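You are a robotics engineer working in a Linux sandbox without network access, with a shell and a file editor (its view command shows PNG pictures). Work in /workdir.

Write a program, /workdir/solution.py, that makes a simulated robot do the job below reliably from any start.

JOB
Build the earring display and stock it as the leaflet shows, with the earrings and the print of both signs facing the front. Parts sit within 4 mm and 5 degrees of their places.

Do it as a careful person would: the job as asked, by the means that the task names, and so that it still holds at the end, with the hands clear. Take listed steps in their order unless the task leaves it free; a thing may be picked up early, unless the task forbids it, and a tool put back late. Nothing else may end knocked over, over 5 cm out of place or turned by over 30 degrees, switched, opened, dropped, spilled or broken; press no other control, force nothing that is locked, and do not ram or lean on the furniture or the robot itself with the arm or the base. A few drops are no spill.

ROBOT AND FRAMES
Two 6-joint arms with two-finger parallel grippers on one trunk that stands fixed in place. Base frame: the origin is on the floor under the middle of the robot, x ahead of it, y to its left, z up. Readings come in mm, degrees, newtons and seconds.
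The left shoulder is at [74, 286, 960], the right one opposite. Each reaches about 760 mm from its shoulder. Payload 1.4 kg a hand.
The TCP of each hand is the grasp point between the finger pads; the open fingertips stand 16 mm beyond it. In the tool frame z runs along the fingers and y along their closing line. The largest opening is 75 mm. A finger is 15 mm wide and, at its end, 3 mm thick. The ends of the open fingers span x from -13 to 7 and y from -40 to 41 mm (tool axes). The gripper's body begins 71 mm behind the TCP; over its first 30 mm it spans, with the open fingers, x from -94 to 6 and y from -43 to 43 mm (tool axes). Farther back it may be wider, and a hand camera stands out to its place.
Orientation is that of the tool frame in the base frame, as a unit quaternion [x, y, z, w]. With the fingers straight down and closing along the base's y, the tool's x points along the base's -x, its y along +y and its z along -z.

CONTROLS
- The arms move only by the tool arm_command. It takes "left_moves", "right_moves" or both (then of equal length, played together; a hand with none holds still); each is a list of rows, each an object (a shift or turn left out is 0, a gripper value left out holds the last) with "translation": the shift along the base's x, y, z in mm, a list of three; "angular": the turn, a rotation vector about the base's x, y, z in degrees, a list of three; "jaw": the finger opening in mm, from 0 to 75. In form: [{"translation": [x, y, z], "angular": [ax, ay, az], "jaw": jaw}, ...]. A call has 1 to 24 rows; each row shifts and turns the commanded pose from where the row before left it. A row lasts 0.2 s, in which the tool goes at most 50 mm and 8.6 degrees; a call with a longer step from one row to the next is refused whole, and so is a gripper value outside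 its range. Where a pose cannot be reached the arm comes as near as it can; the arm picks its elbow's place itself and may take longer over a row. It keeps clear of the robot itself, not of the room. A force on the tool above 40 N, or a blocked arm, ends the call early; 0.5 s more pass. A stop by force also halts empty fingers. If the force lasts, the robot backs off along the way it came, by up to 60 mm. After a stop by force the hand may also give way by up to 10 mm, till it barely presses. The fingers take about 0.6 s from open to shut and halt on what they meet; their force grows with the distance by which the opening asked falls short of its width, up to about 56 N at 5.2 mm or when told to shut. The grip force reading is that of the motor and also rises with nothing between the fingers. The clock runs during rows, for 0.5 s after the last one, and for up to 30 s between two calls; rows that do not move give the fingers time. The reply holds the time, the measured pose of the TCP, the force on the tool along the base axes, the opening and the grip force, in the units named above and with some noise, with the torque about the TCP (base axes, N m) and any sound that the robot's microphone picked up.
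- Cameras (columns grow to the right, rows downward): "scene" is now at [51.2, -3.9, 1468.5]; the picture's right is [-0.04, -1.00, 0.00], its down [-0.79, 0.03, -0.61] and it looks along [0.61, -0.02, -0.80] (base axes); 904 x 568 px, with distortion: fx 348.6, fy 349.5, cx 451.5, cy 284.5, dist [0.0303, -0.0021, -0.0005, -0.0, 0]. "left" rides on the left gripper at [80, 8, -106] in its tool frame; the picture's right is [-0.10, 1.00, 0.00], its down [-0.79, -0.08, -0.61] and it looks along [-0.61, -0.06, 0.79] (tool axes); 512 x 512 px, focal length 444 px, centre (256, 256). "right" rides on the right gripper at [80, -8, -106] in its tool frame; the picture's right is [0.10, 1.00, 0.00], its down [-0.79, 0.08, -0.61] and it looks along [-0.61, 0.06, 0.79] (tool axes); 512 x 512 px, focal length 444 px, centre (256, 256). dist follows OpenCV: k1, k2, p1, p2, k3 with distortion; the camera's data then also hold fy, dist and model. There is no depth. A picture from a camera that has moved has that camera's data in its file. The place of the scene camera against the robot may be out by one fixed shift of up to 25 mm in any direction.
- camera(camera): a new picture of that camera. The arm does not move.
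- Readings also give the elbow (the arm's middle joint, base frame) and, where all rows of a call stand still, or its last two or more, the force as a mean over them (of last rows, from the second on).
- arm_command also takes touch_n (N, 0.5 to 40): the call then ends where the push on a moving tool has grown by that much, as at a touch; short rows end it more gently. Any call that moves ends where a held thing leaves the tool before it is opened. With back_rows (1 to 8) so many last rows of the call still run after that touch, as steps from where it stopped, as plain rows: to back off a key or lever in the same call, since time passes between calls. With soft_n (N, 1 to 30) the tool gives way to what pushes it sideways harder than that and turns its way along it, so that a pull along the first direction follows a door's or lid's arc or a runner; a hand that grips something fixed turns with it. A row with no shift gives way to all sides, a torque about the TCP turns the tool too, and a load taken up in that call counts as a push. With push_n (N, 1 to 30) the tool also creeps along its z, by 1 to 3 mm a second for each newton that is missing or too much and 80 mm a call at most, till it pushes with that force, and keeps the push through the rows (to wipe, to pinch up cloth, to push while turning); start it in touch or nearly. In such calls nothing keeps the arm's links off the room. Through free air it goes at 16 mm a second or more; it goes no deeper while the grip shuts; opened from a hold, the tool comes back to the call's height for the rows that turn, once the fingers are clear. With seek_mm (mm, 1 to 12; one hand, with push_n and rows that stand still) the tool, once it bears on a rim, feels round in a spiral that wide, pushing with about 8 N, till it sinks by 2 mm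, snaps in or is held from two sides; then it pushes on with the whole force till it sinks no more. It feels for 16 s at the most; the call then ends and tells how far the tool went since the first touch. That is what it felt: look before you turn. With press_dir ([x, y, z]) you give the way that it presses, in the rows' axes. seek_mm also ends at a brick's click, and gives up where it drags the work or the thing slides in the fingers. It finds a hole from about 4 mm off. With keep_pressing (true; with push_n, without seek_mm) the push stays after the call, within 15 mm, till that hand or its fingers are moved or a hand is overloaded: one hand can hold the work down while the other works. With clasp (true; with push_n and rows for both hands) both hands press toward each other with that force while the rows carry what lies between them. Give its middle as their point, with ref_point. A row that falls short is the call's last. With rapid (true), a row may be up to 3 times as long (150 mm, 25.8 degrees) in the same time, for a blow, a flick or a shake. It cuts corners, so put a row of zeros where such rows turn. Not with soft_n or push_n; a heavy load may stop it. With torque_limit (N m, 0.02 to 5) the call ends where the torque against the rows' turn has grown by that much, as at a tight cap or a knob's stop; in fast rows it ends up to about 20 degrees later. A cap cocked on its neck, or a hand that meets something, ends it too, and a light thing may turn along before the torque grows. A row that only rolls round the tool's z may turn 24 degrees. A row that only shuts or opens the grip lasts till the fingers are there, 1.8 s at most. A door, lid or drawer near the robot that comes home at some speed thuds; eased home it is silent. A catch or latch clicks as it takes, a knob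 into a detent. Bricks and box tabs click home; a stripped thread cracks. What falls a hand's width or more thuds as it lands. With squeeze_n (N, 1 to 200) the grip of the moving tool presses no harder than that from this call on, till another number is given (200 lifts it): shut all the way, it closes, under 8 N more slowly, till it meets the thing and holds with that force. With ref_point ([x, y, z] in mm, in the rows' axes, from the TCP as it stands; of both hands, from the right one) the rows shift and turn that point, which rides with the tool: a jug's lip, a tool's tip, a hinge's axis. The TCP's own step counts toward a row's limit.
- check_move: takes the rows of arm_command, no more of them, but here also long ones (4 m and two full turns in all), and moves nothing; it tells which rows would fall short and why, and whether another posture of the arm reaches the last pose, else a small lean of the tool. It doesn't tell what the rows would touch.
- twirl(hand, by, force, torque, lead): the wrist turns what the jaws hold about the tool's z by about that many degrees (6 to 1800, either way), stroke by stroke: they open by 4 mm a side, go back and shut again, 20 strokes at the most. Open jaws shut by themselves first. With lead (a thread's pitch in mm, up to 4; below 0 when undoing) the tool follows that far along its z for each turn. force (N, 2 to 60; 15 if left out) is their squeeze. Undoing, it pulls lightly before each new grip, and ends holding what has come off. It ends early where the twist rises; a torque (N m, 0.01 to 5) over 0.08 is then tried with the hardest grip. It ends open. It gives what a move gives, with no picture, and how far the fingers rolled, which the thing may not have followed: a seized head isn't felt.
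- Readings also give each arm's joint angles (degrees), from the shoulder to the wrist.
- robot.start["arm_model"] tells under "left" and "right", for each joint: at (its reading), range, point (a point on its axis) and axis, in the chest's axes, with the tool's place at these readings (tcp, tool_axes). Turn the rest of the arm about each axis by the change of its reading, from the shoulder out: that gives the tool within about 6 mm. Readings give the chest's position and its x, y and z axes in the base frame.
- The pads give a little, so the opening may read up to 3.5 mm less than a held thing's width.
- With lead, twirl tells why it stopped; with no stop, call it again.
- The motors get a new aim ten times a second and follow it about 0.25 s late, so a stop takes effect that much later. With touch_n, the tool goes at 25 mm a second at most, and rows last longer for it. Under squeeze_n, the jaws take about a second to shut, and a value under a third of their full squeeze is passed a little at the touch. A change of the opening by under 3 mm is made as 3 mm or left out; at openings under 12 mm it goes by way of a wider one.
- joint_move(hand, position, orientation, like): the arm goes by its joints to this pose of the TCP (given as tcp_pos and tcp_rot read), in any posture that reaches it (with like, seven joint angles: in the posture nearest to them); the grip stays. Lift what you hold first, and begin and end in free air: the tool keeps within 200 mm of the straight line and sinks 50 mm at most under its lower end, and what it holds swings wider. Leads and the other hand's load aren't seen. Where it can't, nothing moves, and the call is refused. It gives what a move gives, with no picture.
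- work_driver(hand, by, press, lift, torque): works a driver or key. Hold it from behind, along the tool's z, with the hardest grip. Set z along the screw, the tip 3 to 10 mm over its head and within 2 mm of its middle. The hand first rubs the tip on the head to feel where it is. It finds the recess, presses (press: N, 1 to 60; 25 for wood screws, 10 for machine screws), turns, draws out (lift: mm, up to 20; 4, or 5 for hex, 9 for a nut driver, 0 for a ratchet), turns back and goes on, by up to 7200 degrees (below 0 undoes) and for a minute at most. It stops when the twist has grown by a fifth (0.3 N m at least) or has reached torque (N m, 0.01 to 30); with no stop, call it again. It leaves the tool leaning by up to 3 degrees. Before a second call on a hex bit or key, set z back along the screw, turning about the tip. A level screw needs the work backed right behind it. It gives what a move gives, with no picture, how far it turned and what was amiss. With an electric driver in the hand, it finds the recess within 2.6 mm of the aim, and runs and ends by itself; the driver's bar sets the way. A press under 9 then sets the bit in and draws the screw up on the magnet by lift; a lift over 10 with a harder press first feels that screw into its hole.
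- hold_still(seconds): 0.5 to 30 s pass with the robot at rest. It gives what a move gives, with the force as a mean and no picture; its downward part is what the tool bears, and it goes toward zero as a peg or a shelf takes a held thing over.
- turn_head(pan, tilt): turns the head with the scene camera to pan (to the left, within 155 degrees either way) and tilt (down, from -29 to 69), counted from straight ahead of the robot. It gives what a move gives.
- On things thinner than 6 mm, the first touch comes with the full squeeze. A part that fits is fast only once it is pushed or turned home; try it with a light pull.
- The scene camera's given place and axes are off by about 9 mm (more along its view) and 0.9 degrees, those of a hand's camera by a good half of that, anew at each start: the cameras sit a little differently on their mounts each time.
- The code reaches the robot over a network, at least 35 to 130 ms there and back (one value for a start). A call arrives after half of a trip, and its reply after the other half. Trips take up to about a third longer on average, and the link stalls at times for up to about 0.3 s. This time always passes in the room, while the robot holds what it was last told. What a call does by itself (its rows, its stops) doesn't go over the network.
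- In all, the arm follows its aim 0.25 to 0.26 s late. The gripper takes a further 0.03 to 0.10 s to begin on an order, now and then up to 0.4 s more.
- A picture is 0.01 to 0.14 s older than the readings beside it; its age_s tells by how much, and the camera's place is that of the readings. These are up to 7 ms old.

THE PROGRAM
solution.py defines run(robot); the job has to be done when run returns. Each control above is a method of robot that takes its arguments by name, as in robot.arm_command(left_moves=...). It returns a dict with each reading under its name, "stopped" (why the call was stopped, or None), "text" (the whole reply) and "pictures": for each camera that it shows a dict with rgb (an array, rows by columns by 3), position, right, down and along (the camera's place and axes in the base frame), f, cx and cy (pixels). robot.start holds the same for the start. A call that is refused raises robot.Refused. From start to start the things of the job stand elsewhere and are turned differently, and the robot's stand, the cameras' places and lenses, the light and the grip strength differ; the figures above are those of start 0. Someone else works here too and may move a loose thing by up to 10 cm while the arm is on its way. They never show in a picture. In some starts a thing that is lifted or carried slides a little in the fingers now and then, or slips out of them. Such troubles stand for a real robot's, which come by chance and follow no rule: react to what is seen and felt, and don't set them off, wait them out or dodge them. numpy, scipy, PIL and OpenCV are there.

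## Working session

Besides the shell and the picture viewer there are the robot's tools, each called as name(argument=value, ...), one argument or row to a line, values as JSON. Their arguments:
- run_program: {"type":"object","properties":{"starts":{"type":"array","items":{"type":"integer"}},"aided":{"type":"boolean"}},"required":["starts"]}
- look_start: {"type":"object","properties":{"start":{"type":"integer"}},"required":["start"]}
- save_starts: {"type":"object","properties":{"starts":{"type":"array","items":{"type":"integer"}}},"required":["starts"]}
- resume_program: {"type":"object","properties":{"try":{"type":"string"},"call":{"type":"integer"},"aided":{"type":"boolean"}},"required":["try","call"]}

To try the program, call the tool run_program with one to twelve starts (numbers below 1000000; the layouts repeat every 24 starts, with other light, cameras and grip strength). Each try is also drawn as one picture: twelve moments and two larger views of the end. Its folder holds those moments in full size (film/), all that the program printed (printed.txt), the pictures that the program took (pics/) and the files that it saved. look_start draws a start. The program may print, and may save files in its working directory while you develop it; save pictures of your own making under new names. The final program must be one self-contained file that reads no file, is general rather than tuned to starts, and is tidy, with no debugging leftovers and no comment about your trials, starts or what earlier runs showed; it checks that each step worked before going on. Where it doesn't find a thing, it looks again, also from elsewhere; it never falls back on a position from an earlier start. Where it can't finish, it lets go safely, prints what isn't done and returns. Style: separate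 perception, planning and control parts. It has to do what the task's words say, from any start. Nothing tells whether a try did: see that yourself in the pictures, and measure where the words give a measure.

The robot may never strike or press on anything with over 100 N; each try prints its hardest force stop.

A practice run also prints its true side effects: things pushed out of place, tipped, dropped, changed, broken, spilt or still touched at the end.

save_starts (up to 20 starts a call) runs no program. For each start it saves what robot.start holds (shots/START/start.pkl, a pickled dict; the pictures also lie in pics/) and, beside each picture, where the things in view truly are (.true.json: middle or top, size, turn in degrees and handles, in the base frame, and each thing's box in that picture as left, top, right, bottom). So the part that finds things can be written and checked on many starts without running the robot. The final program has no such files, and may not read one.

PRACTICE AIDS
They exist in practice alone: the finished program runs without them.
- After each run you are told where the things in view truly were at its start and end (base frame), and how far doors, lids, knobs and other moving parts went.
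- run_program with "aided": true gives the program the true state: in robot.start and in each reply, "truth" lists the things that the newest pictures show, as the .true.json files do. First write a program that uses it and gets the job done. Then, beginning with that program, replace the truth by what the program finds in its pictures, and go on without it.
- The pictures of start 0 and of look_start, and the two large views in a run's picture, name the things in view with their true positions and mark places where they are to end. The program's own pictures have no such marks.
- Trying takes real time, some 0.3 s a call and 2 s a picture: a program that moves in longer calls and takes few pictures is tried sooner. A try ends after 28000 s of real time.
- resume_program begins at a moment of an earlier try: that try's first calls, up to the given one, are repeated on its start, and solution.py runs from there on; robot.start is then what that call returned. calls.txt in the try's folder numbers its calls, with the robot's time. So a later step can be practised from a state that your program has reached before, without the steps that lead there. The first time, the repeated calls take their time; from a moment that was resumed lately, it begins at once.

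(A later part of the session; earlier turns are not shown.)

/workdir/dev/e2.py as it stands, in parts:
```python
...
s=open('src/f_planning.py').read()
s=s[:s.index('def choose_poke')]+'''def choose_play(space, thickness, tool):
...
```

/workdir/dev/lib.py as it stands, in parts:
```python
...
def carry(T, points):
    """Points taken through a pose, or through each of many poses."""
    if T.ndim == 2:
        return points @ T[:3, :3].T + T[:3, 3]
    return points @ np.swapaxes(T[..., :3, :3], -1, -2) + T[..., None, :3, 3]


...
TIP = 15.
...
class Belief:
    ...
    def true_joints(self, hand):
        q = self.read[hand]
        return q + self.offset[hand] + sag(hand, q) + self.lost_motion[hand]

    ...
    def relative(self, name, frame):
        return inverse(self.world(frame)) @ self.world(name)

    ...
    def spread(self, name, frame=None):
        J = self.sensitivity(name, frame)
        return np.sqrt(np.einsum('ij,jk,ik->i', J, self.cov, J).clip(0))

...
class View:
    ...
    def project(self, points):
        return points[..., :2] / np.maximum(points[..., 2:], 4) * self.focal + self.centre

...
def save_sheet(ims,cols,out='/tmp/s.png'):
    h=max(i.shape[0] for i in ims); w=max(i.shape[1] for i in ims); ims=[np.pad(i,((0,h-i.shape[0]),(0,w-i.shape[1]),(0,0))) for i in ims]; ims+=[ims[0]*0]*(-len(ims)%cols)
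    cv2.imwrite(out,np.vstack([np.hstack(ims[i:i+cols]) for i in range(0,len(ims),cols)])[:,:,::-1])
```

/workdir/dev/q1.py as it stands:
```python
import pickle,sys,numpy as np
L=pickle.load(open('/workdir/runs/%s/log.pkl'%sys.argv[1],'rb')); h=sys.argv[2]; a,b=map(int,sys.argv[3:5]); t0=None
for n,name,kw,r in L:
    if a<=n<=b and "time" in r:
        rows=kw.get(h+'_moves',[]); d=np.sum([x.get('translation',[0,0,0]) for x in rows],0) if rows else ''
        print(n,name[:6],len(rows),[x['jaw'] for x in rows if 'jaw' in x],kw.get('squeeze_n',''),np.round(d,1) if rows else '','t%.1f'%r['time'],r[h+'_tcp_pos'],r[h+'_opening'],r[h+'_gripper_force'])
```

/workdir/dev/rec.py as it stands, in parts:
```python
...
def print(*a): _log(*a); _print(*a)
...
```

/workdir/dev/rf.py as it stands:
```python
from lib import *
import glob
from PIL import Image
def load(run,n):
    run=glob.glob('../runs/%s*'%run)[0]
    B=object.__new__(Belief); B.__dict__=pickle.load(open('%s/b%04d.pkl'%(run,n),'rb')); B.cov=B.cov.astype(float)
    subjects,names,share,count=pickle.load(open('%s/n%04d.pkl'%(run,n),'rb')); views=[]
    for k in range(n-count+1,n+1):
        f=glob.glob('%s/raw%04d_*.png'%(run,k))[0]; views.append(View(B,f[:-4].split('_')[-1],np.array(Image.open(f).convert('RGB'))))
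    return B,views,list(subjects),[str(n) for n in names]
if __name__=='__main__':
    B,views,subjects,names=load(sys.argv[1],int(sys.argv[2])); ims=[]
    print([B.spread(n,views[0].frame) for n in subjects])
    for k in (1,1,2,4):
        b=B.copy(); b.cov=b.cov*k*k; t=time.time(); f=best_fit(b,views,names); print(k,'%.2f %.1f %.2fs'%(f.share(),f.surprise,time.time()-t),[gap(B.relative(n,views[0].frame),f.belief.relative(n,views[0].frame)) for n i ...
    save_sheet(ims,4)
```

```bash
cd /workdir/dev; cat src/i_sliding.py; grep -n "DRAW\|PUSH\|slide\|search" ../runs/029_start52/say.txt | cut -c1-140 | tail -14
```

```text
# ======================================================================================
# Control: sliding the base and the card rest over the table
# ======================================================================================

RIM_JAW = 31.
CHUNK = 5
FRICTION = {'base': 17., 'card rest': 6.}
CLIMB = {'base': 4.5, 'card rest': 8.}


class Hauling:
    """Slides a thing that a hand has hold of, piece by piece, leading the arm by the friction that it learns."""

    def __init__(self, hands, hand, name):
        self.hands, self.belief, self.hand, self.arm, self.name = hands, hands.belief, hand, hands.arms[hand], name
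        self.friction = FRICTION[name]
        self.hold = self.belief.relative(hand, name)

    def along(self, path, allowed=7):
        belief, name = self.belief, self.name
        passed, stalls = 0, 0
        for _ in range(len(path) // CHUNK + 8):
            off = length(stride(belief.spot(name), path[passed:passed + 2 * CHUNK]))
            passed += off.argmin()
            if off.min() > 35 or stalls > 1:
                break
            if passed == len(path) - 1 and off[-1] < allowed:
                return
            before = belief.spot(name)
            self.slide_to(path[min(passed + CHUNK, len(path) - 1)])
            stalls += length(stride(before, belief.spot(name))) < 3
        if length(stride(belief.spot(name), path[-1])) > 3 * allowed:
            raise Slipped(f'the {name} does not follow the hand')

    def slide_to(self, goal):
        belief, name, hand = self.belief, self.name, self.hand
        start = belief.spot(name)
        way = stride(start, goal)
        heading = way / length(way)
        shares = np.r_[0, 0, np.linspace(0, 1, int(length(way) / 5) + 2)[1:], 1, 1]
        efforts = np.r_[.5, np.ones(len(shares) - 2), 0]
        load = self.friction * np.r_[heading[:2], 0, 0, 0, 1.2 * GYRATION * heading[2]]
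        with contextlib.suppress(Blocked, Slipped):
            self.arm.bear(belief.on_table(start + np.outer(shares, way / STRIDE)) @ self.hold, np.outer(efforts, load),
                          belief.world(name)[:3, 3])
        self.arm.relax()
        belief.local[name] = flat(spot_of(belief.world(hand) @ inverse(self.hold)))
        belief.loosen(name, lying(3, 2))
        seen = self.hands.look([hand], name)
        slip = carry(belief.relative(hand, name), TIP * Z) - carry(self.hold, TIP * Z)
        lag = stride(belief.spot(name), goal)
        self.hands.say('   slide', way, 'lag', lag, 'F', float(self.friction), 'slip', slip, self.arm.opening)
        if not seen:
            raise Setback(f'the {name} is not at the hand')
        if length(slip) > 15 or slip[2] > CLIMB[name]:
            raise Slipped(f'the {name} has slipped in the hand')
        self.hold = shift(*slip[:2]) @ self.hold
        self.friction = np.clip(self.friction + .25 * lag @ heading, 3, 23)


class Sliding:
    """Brings the base and the card rest to where the arms can work at them."""

    def __init__(self, hands):
        self.hands, self.belief = hands, hands.belief

    def move_base(self, path):
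        hands, belief = self.hands, self.belief
        for _ in range(10):
            off = length(stride(belief.spot('base'), path))
            if off[-1] < 21:
                return
            if off.min() > 30:
                break
            path = path[min(off.argmin(), len(path) - 3):]
            hand, grip, count = choose_hold(belief, hands.fence, 'base', rim_grips(), 40, path)
            hands.say('RIM', hand, count, len(path), grip[:3, 3], grip[:3, 2])
            hands.park(OTHER[hand])
            self.pinch_rim(hand, grip)
            try:
                with contextlib.suppress(Slipped):
                    Hauling(hands, hand, 'base').along(path[:count])
            finally:
                hands.withdraw(hand, RIM_JAW)
        raise Setback('the base does not get to its place')

    def pinch_rim(self, hand, grip):
        """Sinks one finger into a long slot of the base and shuts the jaws on the rim beside it."""
        hands, belief, arm = self.hands, self.belief, self.hands.arms[hand]

        def tool(height):
            return shift(z=height) @ belief.world('base') @ grip

        hands.go(hand, arm.posture_for(tool(40)), RIM_JAW)
        belief.loosen('base', lying(2, .8))
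        for _ in range(4):
            for height in (22, RIM_BITE + 4):
                if not hands.look([hand], 'base'):
                    raise Setback('the base is not where it was')
                arm.glide(tool(height))
            arm.settle(tool(height), tool(height) @ shift(z=TIP), np.array([2, .7, 1.5, 1.5, 1.5, 1]), 4)
            arm.glide(tool(-1), 3, free=False)
            hands.look([hand], 'base')
            hands.say('   rim', gap(grip, belief.relative(hand, 'base')))
            if belief.relative(hand, 'base')[2, 3] < grip[2, 3] + 3:
                arm.set_jaw(0)
                if abs(arm.opening - (RIM_TO - RIM_FROM)) < 3:
                    return
                arm.set_jaw(RIM_JAW)
            arm.glide(tool(22), free=False)
        raise Setback('the finger does not find the slot of the base')

    def draw_rest(self, goal):
        """Draws the card rest near by one of its cards."""
        hands, belief = self.hands, self.belief
        card = handle_of_rest(belief)
        cost, hand, grip = choose_grip(belief, hands.fence, card, [belief.on_table(goal) @ belief.local[card]])
        hands.say('DRAW', card, hand, cost, grip[:3, 3], grip[:3, 2])
        if not np.isfinite(cost):
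            raise Setback('no grip on the card rest is in reach')
        hands.park(OTHER[hand])
        hands.close_on(card, hand, grip)
        try:
            Hauling(hands, hand, 'card rest').along(path_through(belief.spot('card rest'), goal), 8)
        finally:
            hands.withdraw(hand, thickness_of(card) + JAW_PLAY)

    def push_rest(self, goal):
        """Pushes the card rest back by its front face."""
        hands, belief = self.hands, self.belief
        path = path_through(belief.spot('card rest'), goal)
        hand, hold, count = choose_hold(belief, hands.fence, 'card rest', pushers(), 0, path)
        hands.say('PUSH', hand, count, len(path), hold[:3, 3], hold[:3, 2])
        arm = hands.arms[hand]
        hands.go(hand, arm.posture_for(belief.world('card rest') @ shift(0, -12, 30) @ hold), 0)
        belief.loosen('card rest', lying(2, .8))
        for place in ((0, -10, 0), (0, 0, 0)):
            if not hands.look([hand], 'card rest'):
                raise Setback('the card rest is not where it was')
            arm.glide(belief.world('card rest') @ pose(place) @ hold, free=any(place))
        with contextlib.suppress(Slipped):
            Hauling(hands, hand, 'card rest').along(path[:count], 12)
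        arm.glide(shift(z=30) @ belief.world(hand) @ shift(z=-15), free=False)
22:80    slide [-40.1,-11.7,4.] lag [-4.6,1.9,4.6] F 17.57 slip [-0.,-2.3,0.8] 26.60
23:83    slide [-40.1,-11.,2.9] lag [-1.9,1.7,3.3] F 18.62 slip [-0.,-2.3,0.8] 26.60
24:86    slide [-14.5,-1.1,-1.7] lag [1.6,2.,0.8] F 19.02 slip [0.1,-1.5,0.5] 26.60
138:517 DRAW card 5 right 1.51 [0.,0.,61.] [0.,0.,-1.]
140:534    slide [-38.8,-8.3,0.1] lag [0.7,1.3,-0.] F 6.00 slip [0.3,-0.2,1.2] 1.10
141:537    slide [-38.1,-7.,0.1] lag [1.1,1.6,-0.3] F 5.76 slip [0.2,0.1,0.6] 1.10
142:540    slide [-37.7,-6.8,-0.1] lag [-0.6,1.4,-1.3] F 5.42 slip [0.,-0.1,0.1] 1.10
143:543    slide [-31.6,-5.3,-1.2] lag [-0.4,1.,0.2] F 5.50 slip [-0.4,0.1,0.4] 1.10
213:785 PUSH right 21 21 [4.1,-129.5,23.1] [-0.3,-0.,-1.]
215:795    slide [37.1,9.9,-0.6] lag [-23.4,0.8,2.2] F 6.00 slip [0.,-0.4,9.4] 0.00
217:801 PUSH right 13 13 [4.1,-129.5,23.1] [-0.3,-0.,-1.]
218:810    slide [58.7,12.7,-3.7] lag [-8.8,-5.5,-2.9] F 6.00 slip [-0.7,-2.6,0.6] 0.00
219:813    slide [36.6,3.3,-2.9] lag [-24.3,-7.9,-2.3] F 3.62 slip [3.4,-23.3,0.] 0.00
753:   search card rest 0.85 [ 441. -347.  -77.]
```

```bash
cd /workdir/dev; ls ../runs/029_start52/fit0{78,79,80,81}*; python3 - <<'E'
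import cv2,glob,numpy as np
fs=[f for f in sorted(glob.glob('/workdir/runs/029_start52/fit0*.jpg')) if 786<=int(f[-8:-4])<=816]
ims=[cv2.resize(cv2.imread(f),(480,480)) for f in fs][:8]; ims+=[ims[0]*0]*(8-len(ims))
cv2.imwrite('/tmp/s.png',np.vstack([np.hstack(ims[:4]),np.hstack(ims[4:])]))
E
```

```text
../runs/029_start52/fit0780.jpg
../runs/029_start52/fit0785.jpg
../runs/029_start52/fit0789.jpg
../runs/029_start52/fit0791.jpg
../runs/029_start52/fit0795.jpg
../runs/029_start52/fit0804.jpg
../runs/029_start52/fit0806.jpg
../runs/029_start52/fit0810.jpg
../runs/029_start52/fit0813.jpg
../runs/029_start52/fit0817.jpg
```

View /tmp/s.png

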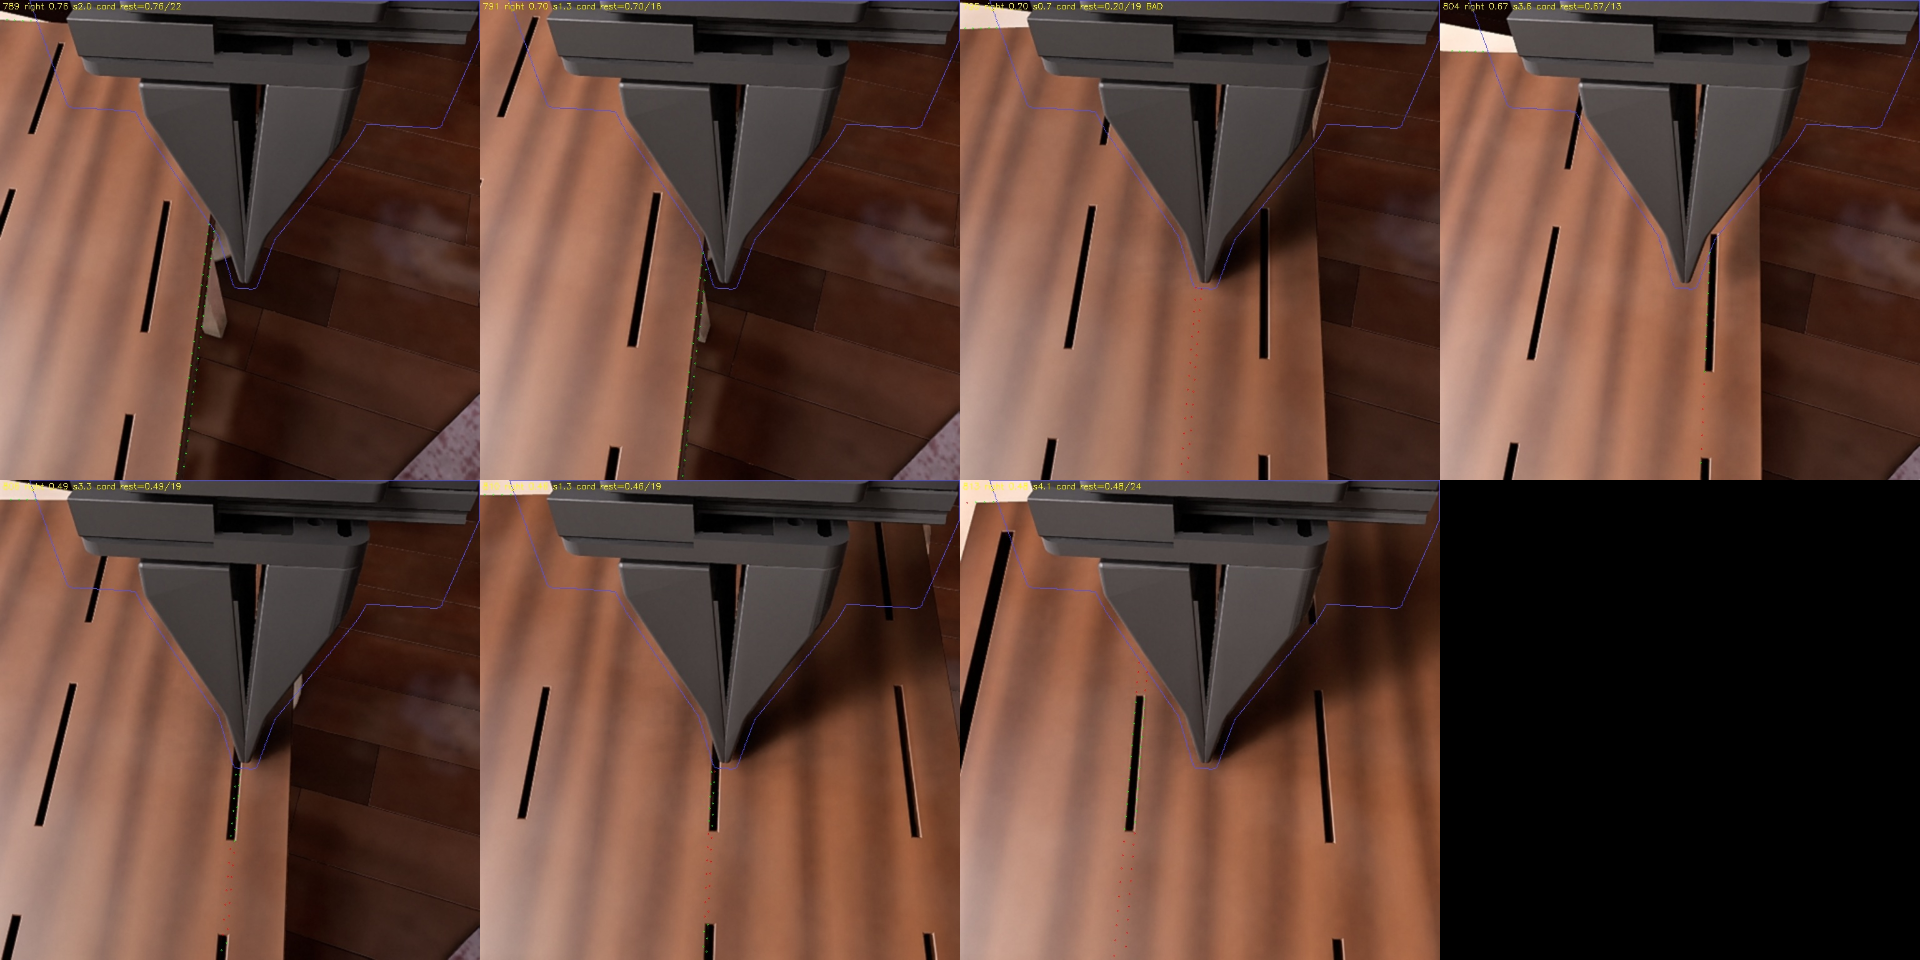

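```bash
cd /workdir/dev; python3 q1.py 029_start52 right 787 796; grep -n "def pushers" -A14 src/f_workplace.py; cat > q3.py <<'E'
from lib import *
from rf import load
run=sys.argv[1]
for n in map(int,sys.argv[2:]):
    B,views,*_=load(run,n); v=views[0]; print(n,carry(B.relative(v.camera,'card rest'),TIP*Z),B.true_joints(v.camera),B.spread(v.camera,'card rest'),B.spread(v.camera,'table'))
E
python3 q3.py 029_start52 789 791 795; grep -h "PUSH" -A4 ../runs/02[78]*/say.txt | grep "slide\|PUSH" | cut -c1-120 | head -30
```

```text
787 arm_co 24 []  [-124.2 -261.1 -164.9] t1078.9 [330.0, -327.5, 859.0] 0.0 38.0
788 arm_co 11 []  [-47.  -46.8 -62.9] t1081.7 [282.4, -375.7, 794.3] 0.0 37.7
790 arm_co 5 []  [ 14.5  -6.8 -23.2] t1083.4 [293.3, -380.9, 770.4] 0.0 38.1
792 arm_co 1 []  [6.4 5.4 3.1] t1084.3 [298.0, -378.8, 771.8] 0.0 37.7
793 arm_co 12 []  [37.4  8.3  1.5] t1087.3 [354.5, -369.4, 779.5] 0.0 38.3
794 arm_co 1 []  [18.  -2.4  8.6] t1088.1 [355.6, -369.4, 780.1] 0.0 37.8
796 arm_co 1 [16.0] 200 [0 0 0] t1089.3 [357.2, -369.8, 780.5] 16.0 0.0
161:def pushers():
162-    """Tool poses, in the card rest's axes, with the back of a finger at the middle of its front face."""
163-    point = np.array([0, -SHAPES['card rest'].size[1] / 2 - 4.5, 7])
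164-    return np.array([pinch(point, tilt, Y, flip) for tilt in range(-24, 25, 8) for flip in (1, -1)])
165-
166-
167-def choose_hold(belief, fence, name, holds, opening, path):
168-    """The hand and hold that can take a thing farthest along its path, and how many spots far."""
169-    choices = []
170-    for hand in HANDS:
171-        space = Space(belief, hand, fence, ignore=[name], alone=True)
172-        # The motors' aim runs ahead of a hand that pulls, and it too has to keep clear of the robot.
173-        space.solids.append((ROBOT_BODY, shift(x=-PULL_LEAD * (path[-1, 0] < path[0, 0]))))
174-        tools = belief.on_table(path)[:, None] @ holds
175-        postures = joints_for(hand, tools)
789 [  -2.14 -142.94   36.01] [-34.09  27.8  123.    41.44  10.32  42.69] [3.61 2.68 1.67 0.36 0.27 0.85] [1.49 1.49 1.36 0.27 0.27 0.3 ]
791 [   2.95 -133.83    9.44] [-33.7   33.57 120.62  37.81  10.11  42.98] [4.12 1.2  1.85 0.37 0.57 0.33] [2.97 2.52 2.3  0.39 0.57 0.57]
795 [   1.45 -128.97   19.94] [-27.86  36.99 110.99  39.84  14.73  49.78] [6.6  3.66 2.39 0.74 0.55 1.97] [2.66 2.56 2.04 0.48 0.52 0.55]
727 PUSH right 11 11 [6.1,-129.5,23.1] [-0.4,-0.,-0.9]
708 PUSH right 15 15 [6.1,-129.5,23.1] [-0.4,-0.,-0.9]
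718    slide [37.5,-0.7,0.1] lag [-0.7,2.9,-2.1] F 6.00 slip [-2.8,6.8,2.8] 0.00
721    slide [38.4,2.1,-2.1] lag [-4.9,-1.8,-0.6] F 5.82 slip [-1.,-5.4,5.1] 0.00
727 PUSH right 5 5 [6.1,-129.5,23.1] [-0.4,-0.,-0.9]
736    slide [24.9,-0.4,0.1] lag [-2.5,-0.3,-1.1] F 6.00 slip [-1.6,2.5,6.] 0.00
809 PUSH right 11 11 [6.1,-129.5,23.1] [-0.4,-0.,-0.9]
819    slide [39.8,-6.1,-0.4] lag [-7.1,2.,-1.3] F 6.00 slip [-3.,0.1,6.3] 0.20
825 PUSH right 6 6 [6.1,-129.5,23.1] [-0.4,-0.,-0.9]
834    slide [33.4,-4.8,0.2] lag [-2.7,1.2,-0.5] F 6.00 slip [-0.9,0.4,3.9] 0.00
834 PUSH right 14 14 [6.1,-129.5,23.1] [-0.4,-0.,-0.9]
843    slide [37.2,0.3,-0.1] lag [-1.2,-6.2,0.1] F 6.00 slip [-1.5,-6.9,1.] 0.30
846    slide [36.2,-5.9,0.1] lag [7.7,-5.2,-0.5] F 5.70 slip [-1.9,0.4,1.8] 0.30
849    slide [30.1,-5.1,-0.5] lag [0.7,0.1,-0.9] F 7.81 slip [-2.7,-2.3,1.2] 0.30
736 PUSH right 16 16 [6.1,-129.5,23.1] [-0.4,-0.,-0.9]
746    slide [40.4,2.4,-0.3] lag [-3.,-4.7,-0.1] F 6.00 slip [-1.,-5.3,2.9] 0.20
749    slide [35.,-2.4,-0.1] lag [3.9,-3.2,-0.] F 5.17 slip [-0.5,4.4,2.7] 0.20
752    slide [42.,-1.,-0.] lag [-6.,-3.2,-0.9] F 6.21 slip [-1.2,-3.3,-0.3] 0.20
730 PUSH right 12 12 [6.1,-129.5,23.1] [-0.4,-0.,-0.9]
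740    slide [37.3,-2.,-0.4] lag [-5.5,3.4,-6.5] F 6.00 slip [-7.,9.4,6.7] 0.00
743    slide [38.8,1.,-6.5] lag [-10.2,-1.3,-2.3] F 4.60 slip [-2.7,-6.7,8.9] 0.00
```

```bash
cd /workdir/dev; cat > q4.py <<'E'
from lib import *
from rf import load
import glob
run=sys.argv[1]; ims=[]
for n in map(int,sys.argv[2:]):
    B,views,*_=load(run,n)
    for v in views[:1]:
        g=np.stack(np.meshgrid(np.arange(-140,140,.5),np.arange(135,-135,-.5)),-1); P=np.c_[g.reshape(-1,2),np.full(g[...,0].size,18.)]
        u=v.project(carry(B.relative('card rest',v.frame),P)).reshape(*g.shape).astype(np.float32)
        im=cv2.remap(v.image,u,None,cv2.INTER_LINEAR).clip(0,255).astype(np.uint8)
        for x in range(-125,126,25): cv2.putText(im,str(x),(int((x+140)*2)-8,535),0,.3,(0,255,0)); cv2.line(im,((x+140)*2,515),((x+140)*2,523),(0,255,0)); cv2.putText(im,str(x),(0,int((135-x)*2)+3),0,.3,(0,255,0))
        ims.append(im)
save_sheet(ims,3)
E
grep "INSTALL\|held" ../runs/029_start52/say.txt | tail -4; ls ../runs/029_start52/fit07[2-4]* | tr '\n' ' ' | sed 's/[^ ]*fit//g'; sed -n 175,224p src/b_models.py
```

```text
639 INSTALL price right 3.01 1 [0.,0.,43.] [0.,0.,-1.]
653 held 1.10 [-0.1,-0.1,-0.4,-0.,-0.2,-0.1]
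674 INSTALL header right 8.68 1 [-32.1,0.,39.9] [-0.5,-0.,-0.8]
689 held 4.20 [-3.5,0.7,3.7,0.5,-4.,0.3]
0721.jpg 0724.jpg 0727.jpg 0730.jpg 0733.jpg 0736.jpg 0739.jpg 0742.jpg 0745.jpg 0748.jpg         rows = []
        for number, (a, b, face, other_face, rim) in enumerate(edges):
            if other_face[2] > face[2]:
                face, other_face = other_face, face
            count = max(1, round(length(b - a) / (3 if length(b - a) < 80 else 4.5) - .5))
            rows += [np.r_[point, (b - a) / length(b - a), face, other_face, rim, number]
                     for point in np.linspace(a, b, count + 2)[1:-1]]
        rows = np.reshape(rows, (-1, 14))
        self.points, self.tangent, self.face, self.other_face = np.split(rows[:, :12], 4, axis=1)
        self.rim, self.edge = rows[:, 12] > 0, rows[:, 13].astype(int)

    def hides(self, eye, points):
        ray = (points - eye)[:, None] + 1e-9
        a, b = (self.low - eye) / ray, (self.high - eye) / ray
        enter, leave = np.minimum(a, b).max(2), np.maximum(a, b).min(2)
        return ((enter < leave) & (enter < 1) & (leave > 0)).any(1)

    def footprint(self, pitch=1000):
        ring = grid(*self.bounds.T[:2], (0,))[[0, 1, 3, 2, 0]]
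        return np.vstack([dots(a, b, pitch)[1:] for a, b in zip(ring, ring[1:])])

    def distance(self, points):
        beyond = np.maximum(self.low - points[:, None], points[:, None] - self.high)
        return (length(np.maximum(beyond, 0)) + np.minimum(beyond.max(2), 0)).min(1)


def box_edges(low, high):
    edges, span, axes = [], np.array([low, high], float), np.eye(3)
    for k, a, b in itertools.product(range(3), (0, 1), (0, 1)):
        i, j = (k + 1) % 3, (k + 2) % 3
        ends = span.copy()
        ends[:, i], ends[:, j] = span[a, i], span[b, j]
        edges.append((*ends, axes[i] * (2 * a - 1), axes[j] * (2 * b - 1), False))
    return edges


def rim_edges(middle, width, depth, up=Z):
    edges = []
    for (normal, along, a, b), way in itertools.product(((X, Y, width, depth), (Y, X, depth, width)), (-1, 1)):
        centre = middle + way * normal * a / 2
        edges.append((centre - along * b / 2, centre + along * b / 2, up, -way * normal, True))
    return edges


def block(width, depth, height, slots=()):
    box = (-width / 2, -depth / 2, 0), (width / 2, depth / 2, height)
    rims = [edge for x, y, w, d in slots for edge in rim_edges(np.array([x, y, height]), w, d)]
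    return Shape([box], box_edges(*box) + rims)
```

```bash
cd /workdir/dev; ls ../runs/029_start52/fit06[4-9]* | tr '\n' ' ' | sed 's/[^ ]*fit//g'; python3 q4.py 029_start52 653 689 789
```

```text
0643.jpg 0646.jpg 0649.jpg 0653.jpg 0657.jpg 0660.jpg 0663.jpg 0666.jpg 0669.jpg 0674.jpg 0678.jpg 0683.jpg 0685.jpg 0689.jpg 0693.jpg 0696.jpg 0699.jpg 
```

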